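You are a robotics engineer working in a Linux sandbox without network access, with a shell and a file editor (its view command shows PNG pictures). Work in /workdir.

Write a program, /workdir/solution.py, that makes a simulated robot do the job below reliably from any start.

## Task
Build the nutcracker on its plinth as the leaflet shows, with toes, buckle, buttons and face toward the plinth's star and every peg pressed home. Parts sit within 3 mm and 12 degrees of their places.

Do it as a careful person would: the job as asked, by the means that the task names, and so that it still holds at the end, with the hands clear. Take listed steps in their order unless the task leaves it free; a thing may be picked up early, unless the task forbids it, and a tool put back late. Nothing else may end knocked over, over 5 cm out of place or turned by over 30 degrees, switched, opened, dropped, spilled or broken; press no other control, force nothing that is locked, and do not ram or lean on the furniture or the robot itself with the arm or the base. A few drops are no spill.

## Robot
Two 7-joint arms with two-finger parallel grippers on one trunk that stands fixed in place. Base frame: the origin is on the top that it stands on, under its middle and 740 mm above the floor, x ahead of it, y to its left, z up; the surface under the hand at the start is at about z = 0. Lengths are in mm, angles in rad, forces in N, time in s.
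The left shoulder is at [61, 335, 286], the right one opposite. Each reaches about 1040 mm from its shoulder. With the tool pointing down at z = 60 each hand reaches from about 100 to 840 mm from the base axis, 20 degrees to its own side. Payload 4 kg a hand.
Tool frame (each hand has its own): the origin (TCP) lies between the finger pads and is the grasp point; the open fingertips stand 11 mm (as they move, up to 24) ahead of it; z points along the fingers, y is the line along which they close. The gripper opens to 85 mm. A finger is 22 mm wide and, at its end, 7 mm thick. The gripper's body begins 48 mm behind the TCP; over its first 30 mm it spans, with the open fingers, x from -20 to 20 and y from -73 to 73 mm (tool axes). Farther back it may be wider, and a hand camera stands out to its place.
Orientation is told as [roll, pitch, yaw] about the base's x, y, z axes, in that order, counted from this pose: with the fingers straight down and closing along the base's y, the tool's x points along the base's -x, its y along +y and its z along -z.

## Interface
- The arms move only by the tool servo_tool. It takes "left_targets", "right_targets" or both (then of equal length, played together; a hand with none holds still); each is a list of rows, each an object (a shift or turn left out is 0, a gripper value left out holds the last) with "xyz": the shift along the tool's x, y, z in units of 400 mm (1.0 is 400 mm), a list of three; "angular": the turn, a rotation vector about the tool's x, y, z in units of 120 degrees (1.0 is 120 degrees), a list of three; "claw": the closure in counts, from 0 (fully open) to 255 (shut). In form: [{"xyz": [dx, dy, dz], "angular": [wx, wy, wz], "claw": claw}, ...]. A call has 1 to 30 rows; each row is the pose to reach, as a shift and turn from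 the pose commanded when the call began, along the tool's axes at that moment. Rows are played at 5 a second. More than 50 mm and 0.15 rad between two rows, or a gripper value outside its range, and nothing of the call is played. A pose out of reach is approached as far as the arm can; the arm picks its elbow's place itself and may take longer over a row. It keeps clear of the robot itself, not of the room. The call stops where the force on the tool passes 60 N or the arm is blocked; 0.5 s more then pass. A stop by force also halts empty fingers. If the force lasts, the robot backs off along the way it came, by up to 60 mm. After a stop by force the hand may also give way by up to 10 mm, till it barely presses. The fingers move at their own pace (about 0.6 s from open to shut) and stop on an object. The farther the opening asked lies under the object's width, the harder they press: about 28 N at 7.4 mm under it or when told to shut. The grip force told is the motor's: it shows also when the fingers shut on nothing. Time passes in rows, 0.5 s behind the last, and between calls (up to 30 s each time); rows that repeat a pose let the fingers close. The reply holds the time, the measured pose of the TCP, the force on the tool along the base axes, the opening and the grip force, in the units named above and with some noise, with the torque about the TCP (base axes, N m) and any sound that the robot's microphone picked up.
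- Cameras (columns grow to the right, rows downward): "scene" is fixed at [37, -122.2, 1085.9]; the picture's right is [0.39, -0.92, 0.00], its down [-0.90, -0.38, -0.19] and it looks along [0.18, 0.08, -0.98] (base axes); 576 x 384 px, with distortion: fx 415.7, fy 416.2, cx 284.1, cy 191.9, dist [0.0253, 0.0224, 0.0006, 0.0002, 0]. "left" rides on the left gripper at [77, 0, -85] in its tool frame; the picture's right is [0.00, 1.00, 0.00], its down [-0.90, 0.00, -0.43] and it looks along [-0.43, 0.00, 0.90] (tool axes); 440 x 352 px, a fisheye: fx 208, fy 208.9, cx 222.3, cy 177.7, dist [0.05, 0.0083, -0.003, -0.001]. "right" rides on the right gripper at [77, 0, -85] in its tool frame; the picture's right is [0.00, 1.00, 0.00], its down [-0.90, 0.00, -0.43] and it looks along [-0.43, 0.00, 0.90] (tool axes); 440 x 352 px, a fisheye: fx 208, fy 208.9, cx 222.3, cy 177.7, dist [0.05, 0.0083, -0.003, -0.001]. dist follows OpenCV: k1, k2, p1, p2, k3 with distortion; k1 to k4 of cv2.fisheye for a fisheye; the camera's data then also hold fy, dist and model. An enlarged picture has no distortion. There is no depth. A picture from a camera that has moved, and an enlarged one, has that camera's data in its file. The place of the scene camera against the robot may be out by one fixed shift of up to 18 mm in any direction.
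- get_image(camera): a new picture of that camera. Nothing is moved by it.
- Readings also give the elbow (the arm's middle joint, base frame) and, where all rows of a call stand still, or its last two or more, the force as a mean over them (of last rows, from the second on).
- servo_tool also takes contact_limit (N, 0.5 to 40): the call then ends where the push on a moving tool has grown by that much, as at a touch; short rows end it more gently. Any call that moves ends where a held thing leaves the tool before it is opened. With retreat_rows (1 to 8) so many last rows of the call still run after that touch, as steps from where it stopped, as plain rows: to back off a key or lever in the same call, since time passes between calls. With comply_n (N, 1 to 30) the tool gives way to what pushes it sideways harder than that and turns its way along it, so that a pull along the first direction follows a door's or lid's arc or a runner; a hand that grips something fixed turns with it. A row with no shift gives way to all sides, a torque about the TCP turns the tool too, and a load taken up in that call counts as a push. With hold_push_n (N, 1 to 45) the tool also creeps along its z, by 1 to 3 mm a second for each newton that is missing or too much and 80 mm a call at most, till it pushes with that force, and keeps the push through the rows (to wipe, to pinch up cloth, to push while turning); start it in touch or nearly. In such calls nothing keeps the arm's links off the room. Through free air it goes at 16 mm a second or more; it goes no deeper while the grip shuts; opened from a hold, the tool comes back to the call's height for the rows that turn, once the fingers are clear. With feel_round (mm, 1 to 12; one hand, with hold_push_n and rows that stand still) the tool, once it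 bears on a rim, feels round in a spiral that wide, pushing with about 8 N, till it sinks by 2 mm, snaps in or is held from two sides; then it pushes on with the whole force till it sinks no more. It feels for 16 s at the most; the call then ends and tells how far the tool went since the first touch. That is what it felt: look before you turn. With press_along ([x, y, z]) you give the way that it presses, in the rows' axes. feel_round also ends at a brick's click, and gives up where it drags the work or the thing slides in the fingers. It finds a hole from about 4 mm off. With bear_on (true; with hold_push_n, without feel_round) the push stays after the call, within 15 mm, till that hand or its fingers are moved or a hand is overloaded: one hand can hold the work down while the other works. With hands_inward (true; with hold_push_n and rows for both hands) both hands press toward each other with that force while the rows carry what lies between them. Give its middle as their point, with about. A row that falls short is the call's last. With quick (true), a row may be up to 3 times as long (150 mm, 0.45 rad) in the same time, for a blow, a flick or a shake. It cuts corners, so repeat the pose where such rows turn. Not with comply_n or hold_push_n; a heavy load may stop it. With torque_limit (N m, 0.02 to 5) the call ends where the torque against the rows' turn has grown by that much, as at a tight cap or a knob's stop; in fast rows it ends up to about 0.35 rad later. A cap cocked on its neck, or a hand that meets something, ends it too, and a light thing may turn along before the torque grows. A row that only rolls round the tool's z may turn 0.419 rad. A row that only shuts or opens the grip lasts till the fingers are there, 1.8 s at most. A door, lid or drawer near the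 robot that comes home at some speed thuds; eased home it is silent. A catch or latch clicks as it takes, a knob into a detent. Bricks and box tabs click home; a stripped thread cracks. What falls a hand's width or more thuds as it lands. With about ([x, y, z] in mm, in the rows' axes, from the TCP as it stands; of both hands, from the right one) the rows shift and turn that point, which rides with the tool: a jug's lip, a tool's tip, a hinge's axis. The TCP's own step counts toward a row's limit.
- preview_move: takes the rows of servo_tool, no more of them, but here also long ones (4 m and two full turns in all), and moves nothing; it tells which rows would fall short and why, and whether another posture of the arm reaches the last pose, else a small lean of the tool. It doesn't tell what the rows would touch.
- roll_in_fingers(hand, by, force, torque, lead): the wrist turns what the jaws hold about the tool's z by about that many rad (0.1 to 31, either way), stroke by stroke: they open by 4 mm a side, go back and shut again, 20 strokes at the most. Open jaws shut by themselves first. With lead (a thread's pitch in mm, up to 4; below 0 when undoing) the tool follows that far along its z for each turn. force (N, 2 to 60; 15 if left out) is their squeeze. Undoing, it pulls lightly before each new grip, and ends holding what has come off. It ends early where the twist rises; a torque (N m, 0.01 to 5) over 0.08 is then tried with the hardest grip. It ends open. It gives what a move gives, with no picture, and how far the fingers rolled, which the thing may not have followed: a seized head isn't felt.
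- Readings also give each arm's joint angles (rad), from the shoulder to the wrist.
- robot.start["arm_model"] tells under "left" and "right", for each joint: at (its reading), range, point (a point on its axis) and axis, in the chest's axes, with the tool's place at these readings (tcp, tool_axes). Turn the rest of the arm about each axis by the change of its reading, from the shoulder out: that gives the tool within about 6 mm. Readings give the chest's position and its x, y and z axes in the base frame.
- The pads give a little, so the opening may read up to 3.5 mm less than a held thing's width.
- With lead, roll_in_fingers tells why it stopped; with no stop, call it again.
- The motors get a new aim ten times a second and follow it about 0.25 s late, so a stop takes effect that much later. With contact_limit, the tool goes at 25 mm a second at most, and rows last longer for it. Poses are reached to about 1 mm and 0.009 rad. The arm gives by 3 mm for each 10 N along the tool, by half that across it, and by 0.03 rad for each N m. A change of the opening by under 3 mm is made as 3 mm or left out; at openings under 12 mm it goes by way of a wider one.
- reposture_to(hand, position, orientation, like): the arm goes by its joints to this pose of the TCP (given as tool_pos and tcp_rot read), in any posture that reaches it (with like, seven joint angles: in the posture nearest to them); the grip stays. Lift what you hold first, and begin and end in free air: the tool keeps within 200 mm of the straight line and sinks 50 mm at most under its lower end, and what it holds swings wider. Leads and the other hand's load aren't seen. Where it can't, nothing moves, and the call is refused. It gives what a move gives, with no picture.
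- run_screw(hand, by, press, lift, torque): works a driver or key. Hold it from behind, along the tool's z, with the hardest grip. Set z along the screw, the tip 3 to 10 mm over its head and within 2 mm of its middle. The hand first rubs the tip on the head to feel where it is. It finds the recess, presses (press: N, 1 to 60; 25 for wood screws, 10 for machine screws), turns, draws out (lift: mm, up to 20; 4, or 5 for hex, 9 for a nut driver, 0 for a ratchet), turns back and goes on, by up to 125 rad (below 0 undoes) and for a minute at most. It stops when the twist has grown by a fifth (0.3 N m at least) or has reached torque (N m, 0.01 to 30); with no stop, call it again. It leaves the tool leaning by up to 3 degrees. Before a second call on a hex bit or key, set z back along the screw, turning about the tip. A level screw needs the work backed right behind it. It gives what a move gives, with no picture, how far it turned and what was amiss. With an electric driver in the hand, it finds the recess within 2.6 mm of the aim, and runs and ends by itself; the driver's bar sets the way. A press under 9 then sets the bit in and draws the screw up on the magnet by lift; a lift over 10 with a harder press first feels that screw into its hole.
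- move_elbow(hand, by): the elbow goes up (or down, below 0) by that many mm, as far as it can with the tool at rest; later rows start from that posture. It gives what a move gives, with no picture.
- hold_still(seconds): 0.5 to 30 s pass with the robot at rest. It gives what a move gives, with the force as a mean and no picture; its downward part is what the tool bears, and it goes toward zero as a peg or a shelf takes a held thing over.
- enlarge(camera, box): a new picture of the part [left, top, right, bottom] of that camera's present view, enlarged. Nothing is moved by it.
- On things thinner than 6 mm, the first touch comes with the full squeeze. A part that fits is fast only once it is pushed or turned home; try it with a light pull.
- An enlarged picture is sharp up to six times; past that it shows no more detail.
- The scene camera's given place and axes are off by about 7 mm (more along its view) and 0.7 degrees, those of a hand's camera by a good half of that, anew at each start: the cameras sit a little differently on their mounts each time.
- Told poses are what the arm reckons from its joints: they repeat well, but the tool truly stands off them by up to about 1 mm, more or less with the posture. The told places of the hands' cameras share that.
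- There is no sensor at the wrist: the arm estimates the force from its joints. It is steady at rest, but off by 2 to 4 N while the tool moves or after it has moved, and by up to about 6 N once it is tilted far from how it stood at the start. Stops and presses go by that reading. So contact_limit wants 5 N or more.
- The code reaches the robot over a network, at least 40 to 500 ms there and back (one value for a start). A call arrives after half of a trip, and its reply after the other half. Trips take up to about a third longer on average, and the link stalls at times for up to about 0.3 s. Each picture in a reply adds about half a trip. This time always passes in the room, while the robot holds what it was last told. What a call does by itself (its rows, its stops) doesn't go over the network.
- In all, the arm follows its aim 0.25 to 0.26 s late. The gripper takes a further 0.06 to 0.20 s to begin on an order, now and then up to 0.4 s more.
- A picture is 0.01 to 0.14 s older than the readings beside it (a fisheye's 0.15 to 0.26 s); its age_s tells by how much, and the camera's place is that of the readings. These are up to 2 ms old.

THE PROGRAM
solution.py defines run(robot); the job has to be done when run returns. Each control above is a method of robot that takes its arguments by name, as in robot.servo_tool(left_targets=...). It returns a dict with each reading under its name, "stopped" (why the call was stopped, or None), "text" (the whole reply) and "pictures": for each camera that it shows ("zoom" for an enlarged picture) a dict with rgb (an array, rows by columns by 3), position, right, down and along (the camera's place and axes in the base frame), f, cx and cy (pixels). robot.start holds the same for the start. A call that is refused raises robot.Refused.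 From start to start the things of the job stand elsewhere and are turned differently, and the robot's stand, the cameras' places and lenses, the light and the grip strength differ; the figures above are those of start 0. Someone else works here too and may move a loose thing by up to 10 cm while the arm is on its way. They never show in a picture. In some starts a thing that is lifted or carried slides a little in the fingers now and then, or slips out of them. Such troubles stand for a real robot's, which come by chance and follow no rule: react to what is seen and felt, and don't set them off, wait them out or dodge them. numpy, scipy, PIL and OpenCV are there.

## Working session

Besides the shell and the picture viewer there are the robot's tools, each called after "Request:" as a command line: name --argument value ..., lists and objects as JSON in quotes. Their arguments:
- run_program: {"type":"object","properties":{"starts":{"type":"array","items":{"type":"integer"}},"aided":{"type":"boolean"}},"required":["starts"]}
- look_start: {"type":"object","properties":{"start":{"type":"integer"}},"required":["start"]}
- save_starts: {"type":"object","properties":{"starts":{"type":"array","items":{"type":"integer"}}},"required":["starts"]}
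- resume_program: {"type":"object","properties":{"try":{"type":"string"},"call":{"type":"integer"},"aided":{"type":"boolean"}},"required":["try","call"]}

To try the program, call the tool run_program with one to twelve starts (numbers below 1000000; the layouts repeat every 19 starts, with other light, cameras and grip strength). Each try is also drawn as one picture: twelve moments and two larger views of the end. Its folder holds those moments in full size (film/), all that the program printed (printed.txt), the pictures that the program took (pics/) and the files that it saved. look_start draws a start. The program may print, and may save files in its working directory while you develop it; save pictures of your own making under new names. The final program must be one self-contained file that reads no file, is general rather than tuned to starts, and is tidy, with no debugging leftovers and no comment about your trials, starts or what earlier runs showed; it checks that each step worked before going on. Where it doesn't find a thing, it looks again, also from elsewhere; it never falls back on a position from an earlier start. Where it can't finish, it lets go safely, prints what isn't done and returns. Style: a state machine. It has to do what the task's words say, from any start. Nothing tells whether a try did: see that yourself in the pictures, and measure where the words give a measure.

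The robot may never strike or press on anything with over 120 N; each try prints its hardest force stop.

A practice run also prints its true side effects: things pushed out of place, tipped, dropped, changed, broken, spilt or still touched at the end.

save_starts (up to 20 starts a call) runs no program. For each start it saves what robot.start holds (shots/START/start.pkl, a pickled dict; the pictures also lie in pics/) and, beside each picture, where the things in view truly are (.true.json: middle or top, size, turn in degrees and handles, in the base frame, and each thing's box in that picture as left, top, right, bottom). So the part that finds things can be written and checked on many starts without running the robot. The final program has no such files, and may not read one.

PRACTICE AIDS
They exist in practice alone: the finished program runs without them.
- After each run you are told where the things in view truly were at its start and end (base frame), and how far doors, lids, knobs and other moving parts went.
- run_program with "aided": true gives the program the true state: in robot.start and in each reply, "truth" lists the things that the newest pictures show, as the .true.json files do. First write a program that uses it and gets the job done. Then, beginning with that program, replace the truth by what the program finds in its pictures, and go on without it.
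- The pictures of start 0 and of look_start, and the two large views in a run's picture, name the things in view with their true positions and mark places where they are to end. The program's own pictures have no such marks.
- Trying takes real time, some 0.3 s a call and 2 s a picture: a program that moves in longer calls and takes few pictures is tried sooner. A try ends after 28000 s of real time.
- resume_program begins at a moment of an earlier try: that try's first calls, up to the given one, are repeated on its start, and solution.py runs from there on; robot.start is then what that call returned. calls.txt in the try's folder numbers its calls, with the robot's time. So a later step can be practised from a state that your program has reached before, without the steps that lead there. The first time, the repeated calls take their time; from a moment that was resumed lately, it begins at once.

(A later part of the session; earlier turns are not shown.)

Request:
run_program --starts '[31,36,30,37,27,24]'

```text
start 31: the program ran to its end; ended at 1329 s after 788 calls; force stops 0; side effects: none; picture: runs/020_start31/film.png
truly, at the start (base frame, mm): plinth middle [296.0, -17.0, 12.0], turned 12.0 degrees; belted waist middle [253.0, 262.0, 23.0], turned 78.0 degrees; bent arm middle [422.0, -191.0, 54.0], turned -90.0 degrees; straight arm middle [435.0, -258.0, 49.0], turned -90.0 degrees; long staff middle [435.0, -365.0, 96.0], turned -90.0 degrees; booted leg middle [249.0, 354.0, 10.0], turned 12.0 degrees; booted leg middle [309.0, 335.0, 46.0], turned -90.0 degrees; buttoned coat middle [425.0, 231.0, 34.0], turned -90.0 degrees; bearded head middle [478.0, 473.0, 17.0], turned 96.0 degrees; tall hat middle [119.0, -201.0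, 20.0], turned 175.0 degrees; hat plume middle [252.0, -377.0, 8.0], turned -48.0 degrees; toy drum middle [315.0, -260.0, 23.0], turned -90.0 degrees; head board middle [375.0, -270.0, 37.0], turned -90.0 degrees; nutcracker leaflet middle [614.0, 63.0, 133.0], turned -93.0 degrees; body board middle [375.0, 300.0, 8.0], turned -90.0 degrees
truly, at the end (base frame, mm): plinth middle [296.0, -17.0, 12.0], turned 12.0 degrees; belted waist middle [294.0, -5.0, 99.0], turned 12.0 degrees; bent arm middle [265.0, -24.0, 141.0], turned 12.0 degrees; straight arm middle [325.0, 2.0, 136.0], turned 12.0 degrees; long staff middle [259.0, -39.0, 105.0], turned -53.0 degrees; booted leg middle [282.0, -13.0, 55.0], turned 11.0 degrees; booted leg middle [307.0, -8.0, 55.0], turned 12.0 degrees; buttoned coat middle [294.0, -5.0, 131.0], turned 12.0 degrees; bearded head middle [294.0, -5.0, 175.0], turned 11.0 degrees; tall hat middle [294.0, -5.0, 216.0], turned -169.0 degrees; hat plume middle [294.0, -5.0, 251.0], turned 110.0 degrees; toy drum middle [343.0, -29.0, 32.0], turned -102.0 degrees; body board middle [375.0, 300.0, 8.0], turned -90.0 degrees; head board middle [376.0, -270.0, 37.0], turned -90.0 degrees
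head: it has moved
The nutcracker is built.

start 36: the program ran to its end; ended at 1721 s after 862 calls; force stops 0; side effects: none; picture: runs/020_start36/film.png
truly, at the start (base frame, mm): plinth middle [312.0, -38.0, 12.0], turned 42.0 degrees; belted waist middle [270.0, 185.0, 28.0], turned -90.0 degrees; bent arm middle [358.0, -239.0, 54.0], turned -84.0 degrees; straight arm middle [379.0, -304.0, 49.0], turned -84.0 degrees; long staff middle [391.0, -410.0, 96.0], turned -84.0 degrees; booted leg middle [196.0, 308.0, 10.0], turned 6.0 degrees; booted leg middle [260.0, 285.0, 46.0], turned -90.0 degrees; buttoned coat middle [375.0, 181.0, 34.0], turned -90.0 degrees; bearded head middle [375.0, 330.0, 30.0], turned -90.0 degrees; tall hat middle [164.0, -256.0, 20.0], turned 160.0 degrees; hat plume middle [201.0, -364.0, 8.0], turned 159.0 degrees; toy drum middle [260.0, -318.0, 23.0], turned -84.0 degrees; nutcracker leaflet middle [566.0, -11.0, 133.0], turned -88.0 degrees; head board middle [320.0, -322.0, 37.0], turned -84.0 degrees; body board middle [325.0, 250.0, 8.0], turned -90.0 degrees
truly, at the end (base frame, mm): plinth middle [312.0, -39.0, 12.0], turned 42.0 degrees; belted waist middle [304.0, -29.0, 99.0], turned 42.0 degrees; bent arm middle [289.0, -61.0, 141.0], turned 42.0 degrees; straight arm middle [327.0, -7.0, 136.0], turned 42.0 degrees; long staff middle [390.0, -410.0, 96.0], turned -84.0 degrees; booted leg middle [317.0, -25.0, 55.0], turned 42.0 degrees; booted leg middle [298.0, -43.0, 55.0], turned 42.0 degrees; buttoned coat middle [304.0, -29.0, 131.0], turned 42.0 degrees; bearded head middle [304.0, -29.0, 175.0], turned 42.0 degrees; tall hat middle [304.0, -29.0, 216.0], turned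 -88.0 degrees; hat plume middle [85.0, -384.0, 7.0], turned -17.0 degrees; toy drum middle [359.0, -25.0, 32.0], turned 154.0 degrees; head board middle [320.0, -322.0, 37.0], turned -84.0 degrees; body board middle [325.0, 250.0, 8.0], turned -90.0 degrees
plume: the fingers did not close on it
plume: the fingers did not close on it
Not done: plume, staff

start 30: the program ran to its end; ended at 1197 s after 752 calls; force stops 0; side effects: none; picture: runs/020_start30/film.png
truly, at the start (base frame, mm): plinth middle [312.0, -14.0, 12.0], turned 10.0 degrees; belted waist middle [350.0, 180.0, 28.0], turned -93.0 degrees; bent arm middle [424.0, -249.0, 54.0], turned -87.0 degrees; straight arm middle [441.0, -315.0, 49.0], turned -87.0 degrees; long staff middle [447.0, -421.0, 96.0], turned -87.0 degrees; booted leg middle [251.0, 200.0, 11.0], turned 59.0 degrees; booted leg middle [308.0, 260.0, 46.0], turned -90.0 degrees; buttoned coat middle [423.0, 155.0, 34.0], turned -90.0 degrees; bearded head middle [623.0, 237.0, 17.0], turned 61.0 degrees; tall hat middle [317.0, -243.0, 31.0], turned -87.0 degrees; hat plume middle [258.0, -364.0, 8.0], turned -140.0 degrees; toy drum middle [176.0, -348.0, 18.0], turned 23.0 degrees; nutcracker leaflet middle [625.0, -35.0, 133.0], turned -90.0 degrees; head board middle [382.0, -329.0, 37.0], turned -87.0 degrees; body board middle [373.0, 224.0, 8.0], turned -90.0 degrees
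truly, at the end (base frame, mm): plinth middle [312.0, -14.0, 12.0], turned 10.0 degrees; belted waist middle [310.0, -2.0, 99.0], turned 11.0 degrees; bent arm middle [281.0, -21.0, 141.0], turned 11.0 degrees; straight arm middle [342.0, 4.0, 136.0], turned 11.0 degrees; long staff middle [276.0, -36.0, 105.0], turned -27.0 degrees; booted leg middle [298.0, -10.0, 55.0], turned 9.0 degrees; booted leg middle [324.0, -5.0, 55.0], turned 11.0 degrees; buttoned coat middle [310.0, -2.0, 131.0], turned 11.0 degrees; bearded head middle [310.0, -2.0, 175.0], turned 11.0 degrees; tall hat middle [310.0, -2.0, 216.0], turned -143.0 degrees; hat plume middle [310.0, -2.0, 251.0], turned -83.0 degrees; toy drum middle [359.0, -28.0, 32.0], turned 1.0 degrees; head board middle [382.0, -330.0, 37.0], turned -87.0 degrees
plume: reposture_to was refused: it found no way there; nothing moved
The nutcracker is built.

start 37: the program ran to its end; ended at 2267 s after 1214 calls; force stops 0; side effects: none; picture: runs/020_start37/film.png
truly, at the start (base frame, mm): plinth middle [343.0, 40.0, 12.0], turned -12.0 degrees; belted waist middle [275.0, 291.0, 28.0], turned -127.0 degrees; bent arm middle [368.0, -175.0, 54.0], turned -89.0 degrees; straight arm middle [382.0, -242.0, 49.0], turned -89.0 degrees; long staff middle [383.0, -348.0, 96.0], turned -89.0 degrees; booted leg middle [259.0, 395.0, 46.0], turned -90.0 degrees; booted leg middle [150.0, 357.0, 10.0], turned -100.0 degrees; buttoned coat middle [374.0, 126.0, 20.0], turned -10.0 degrees; bearded head middle [502.0, 455.0, 17.0], turned 149.0 degrees; tall hat middle [121.0, -233.0, 20.0], turned 10.0 degrees; hat plume middle [165.0, -277.0, 8.0], turned -121.0 degrees; toy drum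 middle [168.0, -325.0, 15.0], turned 89.0 degrees; nutcracker leaflet middle [559.0, 35.0, 133.0], turned -87.0 degrees; head board middle [322.0, -254.0, 37.0], turned -89.0 degrees; body board middle [325.0, 300.0, 8.0], turned -90.0 degrees
truly, at the end (base frame, mm): plinth middle [343.0, 40.0, 12.0], turned -11.0 degrees; belted waist middle [346.0, 52.0, 99.0], turned -11.0 degrees; bent arm middle [311.0, 45.0, 141.0], turned -11.0 degrees; straight arm middle [377.0, 46.0, 136.0], turned -11.0 degrees; long staff middle [383.0, -348.0, 96.0], turned -89.0 degrees; booted leg middle [358.0, 44.0, 55.0], turned -8.0 degrees; booted leg middle [332.0, 49.0, 55.0], turned -11.0 degrees; buttoned coat middle [346.0, 52.0, 131.0], turned -11.0 degrees; bearded head middle [346.0, 52.0, 175.0], turned -10.0 degrees; tall hat middle [345.0, 52.0, 216.0], turned 52.0 degrees; hat plume middle [165.0, -277.0, 8.0], turned -121.0 degrees; toy drum middle [382.0, 10.0, 32.0], turned 22.0 degrees; body board middle [325.0, 300.0, 8.0], turned -90.0 degrees; head board middle [322.0, -254.0, 37.0], turned -89.0 degrees
bent arm: it is not where it was seen
bent arm: it is not where it was seen
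bent arm: it is not where it was seen
plume: the hand fell short
plume: the hand fell short
plume: the hand fell short
plume: the hand fell short
plume: the hand fell short
plume: the hand fell short
plume: the hand fell short
plume: the hand fell short
plume: the hand fell short
plume: the hand fell short
plume: the hand fell short
plume: the hand fell short
plume: the hand fell short
plume: the hand fell short
Not done: plume, staff

start 27: the program ran to its end; ended at 2166 s after 1035 calls; force stops 0; side effects: none; picture: runs/020_start27/film.png
truly, at the start (base frame, mm): plinth middle [310.0, -78.0, 12.0], turned -29.0 degrees; belted waist middle [201.0, 216.0, 23.0], turned 57.0 degrees; bent arm middle [372.0, -241.0, 54.0], turned -90.0 degrees; straight arm middle [385.0, -309.0, 49.0], turned -90.0 degrees; long staff middle [385.0, -415.0, 96.0], turned -90.0 degrees; booted leg middle [198.0, 331.0, 10.0], turned 12.0 degrees; booted leg middle [260.0, 285.0, 46.0], turned -90.0 degrees; buttoned coat middle [375.0, 181.0, 34.0], turned -90.0 degrees; bearded head middle [375.0, 330.0, 30.0], turned -90.0 degrees; tall hat middle [142.0, -211.0, 20.0], turned -62.0 degrees; hat plume middle [198.0, -343.0, 7.0], turned 62.0 degrees; toy drum middle [182.0, -417.0, 15.0], turned -87.0 degrees; nutcracker leaflet middle [575.0, 11.0, 133.0], turned -92.0 degrees; head board middle [325.0, -320.0, 37.0], turned -90.0 degrees; body board middle [325.0, 250.0, 8.0], turned -90.0 degrees
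truly, at the end (base frame, mm): plinth middle [310.0, -78.0, 12.0], turned -29.0 degrees; belted waist middle [317.0, -68.0, 99.0], turned -29.0 degrees; bent arm middle [282.0, -64.0, 141.0], turned -29.0 degrees; straight arm middle [345.0, -83.0, 136.0], turned -29.0 degrees; long staff middle [269.0, -72.0, 105.0], turned -47.0 degrees; booted leg middle [302.0, -66.0, 55.0], turned -31.0 degrees; booted leg middle [325.0, -79.0, 55.0], turned -28.0 degrees; buttoned coat middle [317.0, -68.0, 131.0], turned -29.0 degrees; bearded head middle [317.0, -68.0, 175.0], turned -29.0 degrees; tall hat middle [317.0, -68.0, 216.0], turned -87.0 degrees; hat plume middle [317.0, -68.0, 251.0], turned -61.0 degrees; toy drum middle [338.0, -119.0, 32.0], turned 141.0 degrees; head board middle [325.0, -320.0, 37.0], turned -90.0 degrees; body board middle [325.0, 250.0, 8.0], turned -90.0 degrees
drum: it has moved
drum: the way was blocked: stopped (right hand): the held thing left the tool; the commanded pose is now the measured one
plume: it is not where it was seen
plume: it is not where it was seen
plume: it is not where it was seen
The nutcracker is built.

start 24: the program ran to its end; ended at 1353 s after 775 calls; force stops 0; side effects: none; picture: runs/020_start24/film.png
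truly, at the start (base frame, mm): plinth middle [235.0, 97.0, 12.0], turned 56.0 degrees; belted waist middle [216.0, 285.0, 28.0], turned 29.0 degrees; bent arm middle [372.0, -141.0, 54.0], turned -90.0 degrees; straight arm middle [385.0, -208.0, 49.0], turned -90.0 degrees; long staff middle [385.0, -315.0, 96.0], turned -90.0 degrees; booted leg middle [184.0, 350.0, 10.0], turned -167.0 degrees; booted leg middle [259.0, 385.0, 46.0], turned -90.0 degrees; buttoned coat middle [375.0, 281.0, 34.0], turned -90.0 degrees; bearded head middle [474.0, 463.0, 17.0], turned -83.0 degrees; tall hat middle [165.0, -82.0, 20.0], turned -4.0 degrees; hat plume middle [177.0, -240.0, 8.0], turned 19.0 degrees; toy drum middle [265.0, -210.0, 23.0], turned -90.0 degrees; nutcracker leaflet middle [577.0, 75.0, 133.0], turned -91.0 degrees; head board middle [325.0, -220.0, 37.0], turned -90.0 degrees; body board middle [325.0, 350.0, 8.0], turned -90.0 degrees
truly, at the end (base frame, mm): plinth middle [235.0, 97.0, 12.0], turned 56.0 degrees; belted waist middle [226.0, 104.0, 99.0], turned 55.0 degrees; bent arm middle [218.0, 69.0, 141.0], turned 54.0 degrees; straight arm middle [244.0, 130.0, 136.0], turned 55.0 degrees; long staff middle [224.0, 56.0, 105.0], turned 107.0 degrees; booted leg middle [237.0, 111.0, 55.0], turned 54.0 degrees; booted leg middle [223.0, 90.0, 55.0], turned 56.0 degrees; buttoned coat middle [226.0, 104.0, 131.0], turned 55.0 degrees; bearded head middle [226.0, 104.0, 175.0], turned 54.0 degrees; tall hat middle [226.0, 104.0, 216.0], turned 10.0 degrees; hat plume middle [226.0, 104.0, 251.0], turned 37.0 degrees; toy drum middle [278.0, 121.0, 32.0], turned -145.0 degrees; body board middle [325.0, 350.0, 8.0], turned -90.0 degrees
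The nutcracker is built.
```

```bash
cd /workdir/dev; ls; wc -l p*.py hooks.py; ls ../runs | tail -20; cat lg.sh
```

```text
bak
build.sh
dv.py
e1.py
e2.py
e3.py
e4.py
e5.py
ed.py
exp3.py
fits.pkl
gmm.py
hooks.py
lab0.pkl
lab0.py
lg.sh
mo.py
old
p0_head.py
p1_solid.py
p1b_parts.py
p1c_tones.py
p2_view.py
p2b_fit.py
p2c_search.py
p3_robot.py
p4_arm.py
p5_room.py
p6_plan.py
p7_job.py
plans0.txt
show.py
t.py
t1.py
t_alt.py
t_close.py
t_drop.py
t_fol.py
t_free.py
t_pin.py
t_plan.py
t_room.py
t_stock.py
t_tones.py
tones.pkl
truth_help.py
    79 p0_head.py
   135 p1_solid.py
   120 p1b_parts.py
    30 p1c_tones.py
   157 p2_view.py
    77 p2b_fit.py
   117 p2c_search.py
   189 p3_robot.py
   309 p4_arm.py
   321 p5_room.py
   352 p6_plan.py
   474 p7_job.py
   118 hooks.py
  2478 total
017_start6
017_start7
017_start8
017_start9
018_start6
019_start10
019_start11
019_start12
019_start13
019_start14
019_start15
019_start16
019_start17
019_start18
020_start24
020_start27
020_start30
020_start31
020_start36
020_start37
#!/bin/sh
# lg.sh run [from-pattern] : condensed log
grep -v -e nokeep -e '^CHOOSE' -e 'lim=None claw' /workdir/runs/$1/log.txt | sed -e 's/stopped in row.*as mu[ch ]*/STOP /; s/claw=None //; s/ real=[0-9]*//' | cut -c1-${W:-170} | sed -n "/${2:-.}/,\$p"
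```

```bash
cd /workdir/dev; cat p3_robot.py p4_arm.py
```

```text
# ---------------------------------------------------------------- the robot's geometry

FINGERS_DOWN = np.diag([-1.0, 1.0, -1.0])
CAMERA_MOUNT = pose_of([77, 0, -85], turn_about("y", -25.5) @ turn_about("z", 90))
FAR = 60.0      # gaps wider than this are not told apart


def fingertip(width):
    """How far the fingertips stand ahead of the TCP at this opening."""
    return np.sqrt(57.5 ** 2 - (width / 2 - 5.5) ** 2) - 33


@functools.lru_cache(None)
def hand_balls(width):
    """Balls (x, y, z, radius) in the tool's frame that fill the hand, with room to spare behind the pads."""
    pad, tip = width / 2, fingertip(width)
    knuckle = np.array([0, np.interp(width, (0, 40, 85), (54, 59, 63)), np.interp(width, (0, 85), (-62, -86)), 14])
    joint = np.array([0, pad + 22, tip - 51, 14])
    side = [(x, pad + 3.5, tip - z, 3.5) for x in (-7.5, 0, 7.5) for z in (3.5, 10, 17, 25, 34)]
    side += [(x, pad + y, tip - 0.5, 0.6) for x in (-10.5, 10.5) for y in (0.6, 6.5)]
    side += [(x, pad + 6.5, tip - z, 6.5) for x in (-4, 4) for z in (13, 24, 35)]
    side += [joint, (joint + knuckle) / 2, knuckle, (0, 16, -68, 24), (0, 24, -86, 24)]
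    side += [(x, pad + 7, tip - 49, 10) for x in (-8, 8)] + [(x, pad / 2 + 10, tip / 2 - 64, 12) for x in (-10, 10)]
    side += [(62, 28, -152, 28)]
    middle = [(0, 0, -122, 47), (0, 0, -160, 46), (0, 0, -205, 47), (0, 0, -255, 50), (0, 0, -308, 55),
              (81, 0, -98, 25), (54, 0, -110, 16), (-41, 0, -97, 27)]
    return np.concatenate([side, np.multiply(side, (1, -1, 1, 1)), middle])


def balls_for(widths, shape=None, grips=None):
    """For each opening the hand's balls, and behind them those of a shape held at each grip."""
    balls = np.array([hand_balls(round(width)) for width in np.clip(widths, 0, 85)])
    if shape is None:
        return balls
    skin = carry(grips, shape.skin(40)[0])
    return np.concatenate([balls, np.concatenate([skin, np.full(skin.shape[:-1] + (1,), 3.0)], -1)], 1)


@functools.lru_cache(None)
def hand_shape(width):
    pad, tip = width / 2, fingertip(width)
    solids = [loft("hand", (-100, 39), (-310, 42), sides=12), block("hand", (-20, 20), (-43, 43), (-102, -47)),
              block("hand", (36, 101), (-16, 16), (-124, -87)), block("hand", (-54, -27), (-16, 16), (-119, -81)),
              block("hand", (38, 81), (-50, 50), (-166, -137))]
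    for side in (-1, 1):
        solids += [block("hand", (-11, 11), side * np.array([pad, pad + 7]), (tip - 38, tip)),
                   block("hand", (-9, 9), side * np.array([pad + 7, pad + 13]), (tip - 44, tip - 6)),
                   Solid([(x * wide, side * y, z) for x in (-1, 1) for wide, y, z in (
                       (14, pad, tip - 38), (14, pad + 31, tip - 44), (20, 70, -62), (20, 68, -91), (20, 8, -85))],
                       "hand")]
    return Shape(solids)


@functools.lru_cache(None)
def limb_shape(length):
    return Shape([loft("hand", (-45, 50), (length + 45, 50), sides=12)], [barrel(50, (-45, length + 45))])


def frame_along(way):
    """Some rotation whose z axis points that way."""
    way = unit(way)
    across = unit(np.cross(way, [0.31, 0.95, 0.02]))
    return np.stack([across, np.cross(way, across), way], -1)


def clearance(bodies, centres, radii):
    """The least gap between the bodies and each set of balls (sets by balls by 3)."""
    flat = centres.reshape(-1, 3)
    sizes = np.broadcast_to(radii, centres.shape[:-1]).ravel()
    gaps, squares = np.full(len(flat), FAR), np.sum(flat ** 2, 1)
    for body in bodies:
        middle = body.centre
        near = np.nonzero(squares - 2 * flat @ middle + middle @ middle < (body.shape.radius + FAR + sizes) ** 2)[0]
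        if not len(near):
            continue
        local, gap = body.pose[:3, :3].T @ (flat[near] - body.pose[:3, 3]).T, np.inf
        for centre, half, rounding in body.shape.bulks:
            x, y, z = np.abs(local - centre[:, None]) - (half - (rounding, rounding, 0))[:, None]
            side = np.sqrt(np.maximum(x, 0) ** 2 + np.maximum(y, 0) ** 2) + np.minimum(np.maximum(x, y), 0) - rounding
            gap = np.minimum(gap, np.sqrt(np.maximum(side, 0) ** 2 + np.maximum(z, 0) ** 2)
                             + np.minimum(np.maximum(side, z), 0))
        gaps[near] = np.minimum(gaps[near], gap - sizes[near])
    return gaps.reshape(centres.shape[:-1]).min(-1)


def gaps_at(bodies, tools, balls):
    """The least gap between the bodies and balls that ride on the tool, at each of its poses."""
    return clearance(bodies, carry(tools, balls[..., :3]), balls[..., 3])


def tightness(gaps):
    """What it costs to work in so little room."""
    return np.where(gaps > 1.5, (np.maximum(7 - gaps, 0) / 4) ** 2, np.inf)


def backed(tools, by):
    """Tool poses drawn back along the fingers."""
    return shifted(tools, -tools[..., :3, 2] * np.asarray(by)[..., None])


def limbs_at(points):
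    """Points along the upper arm and the forearm, from those on the joints' axes."""
    shoulder, elbow, wrist = (points[:, None, k] for k in (1, 3, 5))
    return np.concatenate([shoulder + (elbow - shoulder) * np.linspace(0.4, 1, 5)[:, None],
                           elbow + (wrist - elbow) * np.linspace(0.2, 0.8, 4)[:, None]], 1)


class Chain:
    """The seven joints of one arm: rolls and bends by turns."""

    def __init__(self, model, chest):
        self.reference = np.array(model["at"])
        self.low, self.high = np.transpose(model["range"])
        self.points, self.axes = np.add(model["point"], chest), unit(model["axis"])
        self.tool = pose_of(np.add(model["tcp"], chest), turn(rotvec_of(np.transpose(model["tool_axes"]))))
        self.stretched, points, axes = self.forward(np.zeros(7))
        self.signs = np.round(axes[:, 1] + axes[:, 2])
        self.shoulder = np.append(points[0, :2], points[1, 2])
        self.lengths = np.diff([points[1, 2], points[3, 2], points[5, 2], self.stretched[2, 3]])

    def forward(self, joints):
        """The tool's pose, and a point on each joint's axis and its direction."""
        rot, shift, points, axes = np.eye(3), np.zeros(joints.shape[:-1] + (3,)), [], []
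        for point, axis, angle in zip(self.points, self.axes, np.moveaxis(joints - self.reference, -1, 0)):
            points.append(rot @ point + shift)
            axes.append(rot @ axis + 0 * shift)
            cross, angle = np.cross(np.eye(3), axis), angle[..., None, None]
            rot = rot @ (np.eye(3) + np.sin(angle) * cross + (1 - np.cos(angle)) * (cross @ cross))
            shift = points[-1] - rot @ point
        return pose_of(shift, rot) @ self.tool, np.stack(points, -2), np.stack(axes, -2)

    def refine(self, poses, joints, rounds=6):
        """Postures near these that reach the poses, and whether they do."""
        for _ in range(rounds):
            tool, points, axes = self.forward(joints)
            miss = np.concatenate([(poses[..., :3, 3] - tool[..., :3, 3]) / 300,
                                   rotvec_of(poses[..., :3, :3] @ np.swapaxes(tool[..., :3, :3], -1, -2))], -1)
            slopes = np.concatenate([np.cross(axes, tool[..., None, :3, 3] - points) / 300, axes], -1)
            normal = np.swapaxes(slopes, -1, -2) @ slopes + 1e-3 * np.eye(6)
            step = (slopes @ np.linalg.solve(normal, miss[..., None]))[..., 0]
            joints = joints + step / np.maximum(1, 2 * np.abs(step).max(-1, keepdims=True))
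        return joints, (np.linalg.norm(miss, axis=-1) < 4e-3) & (self.leeway(joints).min(-1) > 0.05)

    def leeway(self, joints):
        return np.minimum(joints - self.low, self.high - joints)

    def sketch(self, poses, swivels):
        """Rough postures for each pose: for each swivel of the elbow, the wrist bent either way."""
        upper, fore, hand = self.lengths
        poses = poses[:, None]
        span = poses[..., :3, 3] - hand * poses[..., :3, 2] - self.shoulder
        far, way = np.linalg.norm(span, axis=-1, keepdims=True), unit(span)
        out = np.clip((far ** 2 + upper ** 2 - fore ** 2) / (2 * far * upper), -1, 1)
        aside = unit(np.cross(UP, way))
        swivels = np.radians(swivels)[:, None]
        arm = way * out + (np.cross(way, aside) * np.cos(swivels) + aside * np.sin(swivels)) * np.sqrt(1 - out ** 2)
        forearm = unit(span - upper * arm)
        facing = np.where(np.sum(arm[..., :2] * forearm[..., :2], -1) * arm[..., 2]
                          >= np.sum(arm[..., :2] ** 2, -1) * forearm[..., 2], 1, -1)
        angles = [np.arctan2(facing * arm[..., 1], facing * arm[..., 0]), facing * np.arccos(arm[..., 2])]
        rot = turn_about("z", np.degrees(angles[0])) @ turn_about("y", np.degrees(angles[1]))
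        local = np.einsum("...ij,...i->...j", rot, forearm)
        angles += [np.arctan2(local[..., 1], local[..., 0]), np.arccos(np.clip(local[..., 2], -1, 1))]
        rot = rot @ turn_about("z", np.degrees(angles[2])) @ turn_about("y", np.degrees(angles[3]))
        rest = np.swapaxes(rot, -1, -2) @ poses[..., :3, :3] @ self.stretched[:3, :3].T
        return self.signs * np.concatenate([np.stack(angles + [
            np.arctan2(bend * rest[..., 1, 2], bend * rest[..., 0, 2]), bend * np.arccos(np.clip(rest[..., 2, 2], -1, 1)),
            np.arctan2(bend * rest[..., 2, 1], -bend * rest[..., 2, 0])], -1) for bend in (1, -1)], 1)

    def strain(self, joints):
        """How awkward postures are: near a joint's end, or with a straight wrist or elbow."""
        return (np.sum(np.maximum(0.45 - self.leeway(joints), 0) ** 2, -1) * 12
                + np.sum(np.maximum(0.6 - np.abs(joints[..., [3, 5]]), 0) ** 2, -1) * 14)

    def reach_costs(self, poses):
        """About how awkward it is to reach each pose."""
        joints = self.sketch(poses, (0, 40, -40))
        return np.where(self.leeway(joints).min(-1) > 0, self.strain(joints), 15).min(1)

    def limb_gaps(self, bodies, joints):
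        """The least gap of the upper arm and forearm to the bodies and to the arm's own hand."""
        tool, points, _ = self.forward(joints)
        shoulder, elbow = points[:, 1:2], points[:, 3:4]
        hand = hand_balls(85)[hand_balls(85)[:, 3] > 13]
        away, way = carry(tool, hand[:, :3]) - shoulder, unit(elbow - shoulder)
        away -= way * np.clip(np.sum(away * way, -1, keepdims=True), 0, self.lengths[0])
        return np.minimum(clearance(bodies, limbs_at(points), 58), (np.linalg.norm(away, axis=-1) - hand[:, 3] - 55).min(1))


# ---------------------------------------------------------------- moving an arm

TALL_HEIGHT = 275.0     # a hand on its way stays over the leaflet and the figure till those are found,
LOOSE_HEIGHT = 88.0     # always over any part that may lie or stand about,
WAY_GAP = 14.0          # and so far from all that is known
GIVE, TWIST_GIVE = 0.15, 3e-5       # the arm's give: mm for each N (twice that along the tool), rad for each N mm
OVER_FINGERS = pose_of(rot=turn_about("x", -13))    # a camera turned so sees its target clear of the fingers


class Setback(Exception):
    """A step did not work out."""


class Refusal(Setback):
    """The robot would not do a call."""


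class NoWay(Setback):
    """No way through the air is clear."""


class FigureLost(Setback):
    """The plinth has to be found again."""


class Link:
    """The robot's controls and its newest readings."""

    def __init__(self, robot):
        self.robot, self.readings, self.snaps = robot, dict(robot.start), 0

    def call(self, control, **arguments):
        try:
            reply = getattr(self.robot, control)(**arguments)
        except self.robot.Refused as refusal:
            raise Refusal(f"{control} was refused: {refusal}") from refusal
        self.readings.update(reply)
        self.snaps += any(sound in str(reply.get("heard")) for sound in ("snap", "click"))
        return reply


class Arm:
    """One arm with its hand, its camera and what it holds."""

    def __init__(self, link, hand):
        start = link.robot.start
        self.link, self.hand, self.other = link, hand, None
        self.chain = Chain(start["arm_model"][hand], start["chest position"])
        self.mirror = np.array([1, np.sign(self.chain.shoulder[1]), 1])
        self.lens, self.mount, self.calibrated = start["pictures"][hand], CAMERA_MOUNT, False
        self.aim, self.settled, self.way_back = self.pose, True, []
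        self.load, self.grip, self.held_width = None, None, 0.0
        self.floor, self.parked, self.random = TALL_HEIGHT, None, np.random.default_rng(1)
        self.refused = np.full((1, 7), np.inf)

    @property
    def pose(self):
        rot = Rotation.from_euler("xyz", self.link.readings[self.hand + "_tcp_rot"]).as_matrix()
        return pose_of(self.link.readings[self.hand + "_tool_pos"], rot @ FINGERS_DOWN)

    @property
    def joints(self):
        return np.array(self.link.readings[self.hand + "_joint angles"])

    @property
    def width(self):
        return float(np.clip(self.link.readings[self.hand + "_grip_width"], 0, 85))

    @property
    def force(self):
        return np.array(self.link.readings[self.hand + "_force"])

    def bodies(self, joints=None):
        """The hand, the upper arm and the forearm, in the present posture or another."""
        tool, points, _ = self.chain.forward(self.joints if joints is None else joints)
        return [Body(hand_shape(round(self.width)), self.pose if joints is None else tool)] + [
            Body(limb_shape(round(length)), pose_of(points[k], frame_along(points[k + 2] - points[k])))
            for k, length in zip((1, 3), self.chain.lengths)]

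    def held(self):
        return [Body(self.load, self.pose @ self.grip)] if self.load else []

    def balls(self):
        """Balls in the tool's frame that fill the hand and its load."""
        return balls_for([self.width], self.load, self.grip[None] if self.load else None)[0]

    def way_gaps(self, obstacles, tools, balls):
        """The room that the hand has at these poses on a way through the air."""
        lowest = (carry(tools, balls[..., :3])[..., 2] - balls[..., 3]).min(-1)
        return np.minimum(gaps_at(obstacles, tools, balls), lowest - self.floor + WAY_GAP)

    def limb_gaps(self, obstacles, joints):
        """The room that the limbs have in these postures; there is none in those that were refused."""
        unlike = np.abs(joints[:, None] - self.refused)[..., :6].max(2).min(1)
        return np.minimum(self.chain.limb_gaps(obstacles, joints), unlike * 100)

    def posture_gaps(self, obstacles, joints):
        return np.minimum(self.way_gaps(obstacles, self.chain.forward(joints)[0], self.balls()),
                          self.limb_gaps(obstacles, joints))

    def climb(self, obstacles, tools, balls):
        """The poses raised till they are in free air, slanting off the arm's own base where that is near,
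        and the least gap on the way up."""
        tools, least, low = tools.copy(), np.full(len(tools), FAR), np.arange(len(tools))
        outward = (tools[:, :3, 3] - self.chain.shoulder) * (1, 1, 0)
        slants = np.linalg.norm(outward, axis=1) < 150
        for number in range(24):
            low = low[self.way_gaps(obstacles, tools[low], balls[low]) < WAY_GAP + 5]
            if not len(low):
                break
            least[low] = np.minimum(least[low], gaps_at(obstacles, tools[low], balls[low, :len(hand_balls(0))]))
            for k in [low[slants[low]]] if number > 1 and slants[low].any() else []:
                least[k] = np.minimum(least[k], gaps_at(obstacles, tools[k], balls[k]) + 3)
            tools[low, :3, 3] += 15 * UP + 8 * unit(outward[low]) * slants[low, None]
        least[low] = 0
        return tools, least

    def postures(self, obstacles, inner, *outers):
        """For straight ways from inner poses to outer ones: the best postures at all of these, and their cost."""
        first, fine = self.chain.refine(inner[:, None], self.chain.sketch(inner, (0, 25, -25, 50, -50)), 4)
        joints = np.repeat(first[:, :, None], 1 + len(outers), 2)
        costs = np.where(fine, np.array([0, 0.3, 0.3, 1, 1] * 2) + 0.03 * np.abs(first - self.joints).sum(-1), np.inf)
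        worst = np.zeros(costs.shape)
        for number, poses in enumerate((inner, *outers)):
            which, kind = np.nonzero(np.isfinite(costs + worst))
            if len(which):
                there, fine = self.chain.refine(poses[which], first[which, kind], 6 if number else 1)
                joints[which, kind, number], gaps = there, self.limb_gaps(obstacles, there)
                cost = (np.maximum(40 - gaps, 0) / 40 + self.chain.strain(there)
                        + np.maximum(np.abs(there - first[which, kind]).max(1) - 0.6, 0) * 4)
                worst[which, kind] = np.maximum(worst[which, kind], np.where(fine & (gaps > WAY_GAP), cost, np.inf))
        return joints[np.arange(len(inner)), (costs + worst).argmin(1)], (costs + worst).min(1)

    def route(self, obstacles, goal):
        """Postures that lead from the present one to the goal, the hand kept low and clear."""
        start, gaps = self.joints, functools.partial(self.posture_gaps, obstacles)
        blends = start + (goal - start) * np.linspace(0, 1, 5)[:, None]
        raised = shifted(self.chain.forward(blends)[0], UP * np.reshape((40, 100, 180, 300), (-1, 1, 1)))
        raised, fine = self.chain.refine(raised, np.broadcast_to(blends, (4, 5, 7)), 8)
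        upright = blends * (1, 0, 1, 0, 1, 1, 1) + (0, 0, 0, 1.2, 0, 0, 0)
        others = np.concatenate([raised[fine], upright])
        others = np.concatenate([others] + [others + self.random.normal(0, s, others.shape) for s in (0.2, 0.4, 0.6)])
        others = others[(self.chain.leeway(others).min(1) > 0.1) & (gaps(others) > WAY_GAP)]
        nodes = np.concatenate([[start, goal], others])
        needed = min(WAY_GAP, gaps(nodes[:2]).min() - 2)
        costs = np.linalg.norm((nodes[:, None] - nodes) * (1, 1.5, 1, 1.5, 0.5, 0.7, 0.3), axis=2) + 0.1
        checked = set()
        for _ in range(400):
            lengths, before = dijkstra(costs, indices=0, return_predecessors=True)
            if np.isinf(lengths[1]):
                break
            path = [1]
            while path[0]:
                path.insert(0, before[path[0]])
            for a, b in zip(path, path[1:]):
                if (a, b) not in checked:
                    checked.add((a, b))
                    count = int(np.abs(nodes[b] - nodes[a]) @ (25, 30, 20, 25, 15, 15, 6)) + 3
                    if gaps(np.linspace(nodes[a], nodes[b], count)).min() < needed:
                        costs[a, b] = costs[b, a] = np.inf
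                        break
            else:
                return nodes[path]
        raise NoWay("no clear way")

    def hop(self, start, goal, pose=None):
        """Goes by the joints from one posture to another, by halves if that is far, sags or is refused."""
        tools = self.chain.forward(np.linspace(start, goal, 7))[0]
        pose, heights, span = tools[-1] if pose is None else pose, tools[:, 2, 3], np.abs(goal - start).max()
        if span < 1.0 and heights.min() > min(heights[0], heights[-1]) - 25:
            try:
                reply = self.link.call(
                    "reposture_to", hand=self.hand, position=pose[:3, 3].tolist(), like=goal.tolist(),
                    orientation=Rotation.from_matrix(pose[:3, :3] @ FINGERS_DOWN).as_euler("xyz").tolist())
            except Refusal:
                if span < 0.4:
                    self.refused = np.vstack([self.refused, goal])
                    raise
            else:
                self.aim, self.settled = pose, False
                if reply["stopped"] or gap_between(self.pose, pose)[0] > 5:
                    self.aim = self.pose
                    raise Setback(f"the way was blocked: {reply['stopped']}")
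                return
        self.hop(start, (start + goal) / 2)
        self.hop((start + goal) / 2, goal, pose)

    def travel(self, obstacles, pose, joints):
        """Goes through the air to a pose in this posture."""
        lack = WAY_GAP - self.way_gaps([], self.aim[None], self.balls())[0]
        if lack > 2:
            self.go(shifted(self.aim, UP * (lack + 4)), 12)
        nodes = self.route(obstacles, joints)
        stops = np.concatenate([nodes[:1]] + [np.linspace(a, b, int(np.abs(b - a).max()) + 2)[1:]
                                              for a, b in zip(nodes, nodes[1:])])
        for number in range(1, len(stops)):
            self.hop(stops[number - 1], stops[number], pose if number == len(stops) - 1 else None)
            if self.emptied():
                raise Setback("it slipped out of the fingers")

    def emptied(self):
        """Whether the fingers have shut on the place of their load."""
        return bool(self.load) and self.width < self.held_width - 5

    def slide(self, goal, step=25.0, rest=0, claw=None, **limits):
        """Moves the tool straight to a pose. Tells whether nothing stopped it."""
        start, self.settled = self.aim, False
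        twist = np.r_[goal[:3, 3] - start[:3, 3], rotvec_of(goal[:3, :3] @ start[:3, :3].T)]
        far = np.linalg.norm(twist[:3])
        count = int(max(far / step, np.linalg.norm(twist[3:]) / 0.1)) + 1
        poses = nudged(start, twist * np.minimum(np.arange(1, count + rest + 1) / count, 1)[:, None], start[:3, 3])
        for batch in np.array_split(poses, -(-len(poses) // 30)):
            rows = [dict(xyz=(row[:3, 3] / 400).tolist(), angular=(rotvec_of(row[:3, :3]) / np.radians(120)).tolist(),
                         **({} if claw is None else {"claw": claw})) for row in inverse(self.aim) @ batch]
            reply = self.link.call("servo_tool", **{self.hand + "_targets": rows}, **limits)
            self.aim = batch[-1]
            if reply["stopped"]:
                share = np.clip((self.pose[:3, 3] - start[:3, 3]) @ twist[:3] / (far ** 2 + 1e-9), 0, 1)
                self.aim = nudged(start, twist * share, start[:3, 3])
                return False
        return True

    def go(self, goal, step=25.0, **limits):
        """Moves the tool straight to a pose through free air."""
        went = self.slide(goal, step, **limits)
        far, angle = gap_between(self.pose, goal)
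        if not went or far > 3 or angle > 2:
            self.aim = self.aim if not went else self.pose
            raise Setback("the hand fell short" if went else "the hand met something")

    def enter(self, goal, step=5.0):
        """Moves gently among things, and remembers the way back."""
        self.way_back.append(self.aim)
        self.go(goal, step, contact_limit=9)

    def push(self, home, point, most):
        """Pushes down toward a pose of the tool, harder by steps, making up for the arm's give and drift under
        a force at a point. Ends at the most force, at somewhat more than a snap took, or past that pose."""
        give = np.r_[GIVE * (UP + home[2, 2] * home[:3, 2]), TWIST_GIVE * np.cross(point - home[:3, 3], UP)]
        snaps, level, unloaded, against = self.link.snaps, self.pose[2, 3], self.force[2], np.zeros(2)
        for _ in range(32):
            force = self.force[2] - unloaded
            if self.link.snaps > snaps:
                snaps, most = self.link.snaps, max(force, 5) + 7
            if force > most or self.pose[2, 3] < home[2, 3] - 2.5:
                return
            drift = (self.pose - home)[:2, 3]
            level, against = level - 1.2, np.clip(against - 0.6 * (drift - np.clip(drift, -0.3, 0.3)), -6, 6)
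            twist = -give * (self.pose[2, 3] - level) / give[2]
            twist[:3] = *twist[:2] + against, level - home[2, 3]
            if not self.slide(nudged(home, twist, home[:3, 3])):
                return

    def withdraw(self):
        while self.way_back:
            self.slide(self.way_back.pop(), 12)

    def relax(self):
        """Stops pushing, without moving."""
        self.slide(self.pose, rest=1)

    def open_to(self, width):
        claw = np.interp(width, (0, 12, 39, 62, 85), (255, 208, 140, 74, 0))
        self.slide(self.aim, rest=3, claw=int(round(claw)))

    def photograph(self, point, radius):
        """An enlarged picture of what lies within a radius of a point."""
        if not self.settled:
            self.link.call("hold_still", seconds=0.5)
            self.settled = True
        local = carry(inverse(self.pose @ self.mount), point)
        off_axis = np.arctan2(np.hypot(*local[:2]), local[2])
        bent = off_axis * np.polyval([*self.lens["dist"][::-1], 1], off_axis ** 2)
        middle = (self.lens["cx"], self.lens["cy"]) + unit(local[:2]) * bent * self.lens["f"]
        size = np.array(self.lens["rgb"].shape[1::-1])
        half = int(np.clip(self.lens["f"] * np.arctan(radius / np.linalg.norm(local)), size[0] / 12, size[1] / 2 - 1))
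        middle = np.clip(np.round(middle), half, size - half).astype(int)
        reply = self.link.call("enlarge", camera=self.hand, box=[*(middle - half).tolist(), *(middle + half).tolist()])
        return View(reply["pictures"]["zoom"], self.pose @ self.mount, self.bodies() + self.other.bodies())

    def vantage(self, obstacles, hiders, target, offsets, costs):
        """The best pose and posture to look at a target from one of these offsets."""
        lines = target + offsets[:, None] * np.linspace(0.09, 1, 24)[:, None]
        costs = np.repeat(costs + np.maximum(12 - clearance(hiders, lines, 0), 0) * 0.5, 12)
        cameras = pose_of(target + offsets, frame_along(-offsets))[:, None] @ pose_of(
            rot=turn_about("z", np.arange(0, 360, 30))) @ OVER_FINGERS
        tools = (cameras @ inverse(self.mount)).reshape(-1, 4, 4)
        least, best, balls = np.inf, None, np.concatenate([self.balls(), hand_balls(85)])
        for some in np.array_split(np.argsort(costs), len(costs) // 400 + 1):
            some = some[(costs[some] < least - 0.5) & (self.way_gaps(obstacles, tools[some], balls) > WAY_GAP + 10)]
            if len(some):
                joints, strain = self.postures(obstacles, tools[some])
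                limbs = limbs_at(self.chain.forward(joints[:, 0])[1])[:, :, None]
                in_sight = np.linalg.norm(limbs - lines[some // 12, None], axis=-1).min((1, 2))
                totals = (costs[some] + strain + 0.15 * np.abs(joints[:, 0] - self.joints).sum(1)
                          + np.maximum(130 - in_sight, 0) / 20)
                if totals.min() < least:
                    least, best = totals.min(), (tools[some[totals.argmin()]], joints[totals.argmin(), 0])
        if not best:
            raise Setback("no place to look from")
        return best


def ways_up(azimuths, elevations):
    """Unit vectors for all pairs of these angles (degrees), with the angles of each."""
    azimuth, elevation = (a.ravel() for a in np.meshgrid(azimuths, elevations))
    return (turn_about("z", azimuth) @ turn_about("y", -elevation))[..., 0], azimuth, elevation
```

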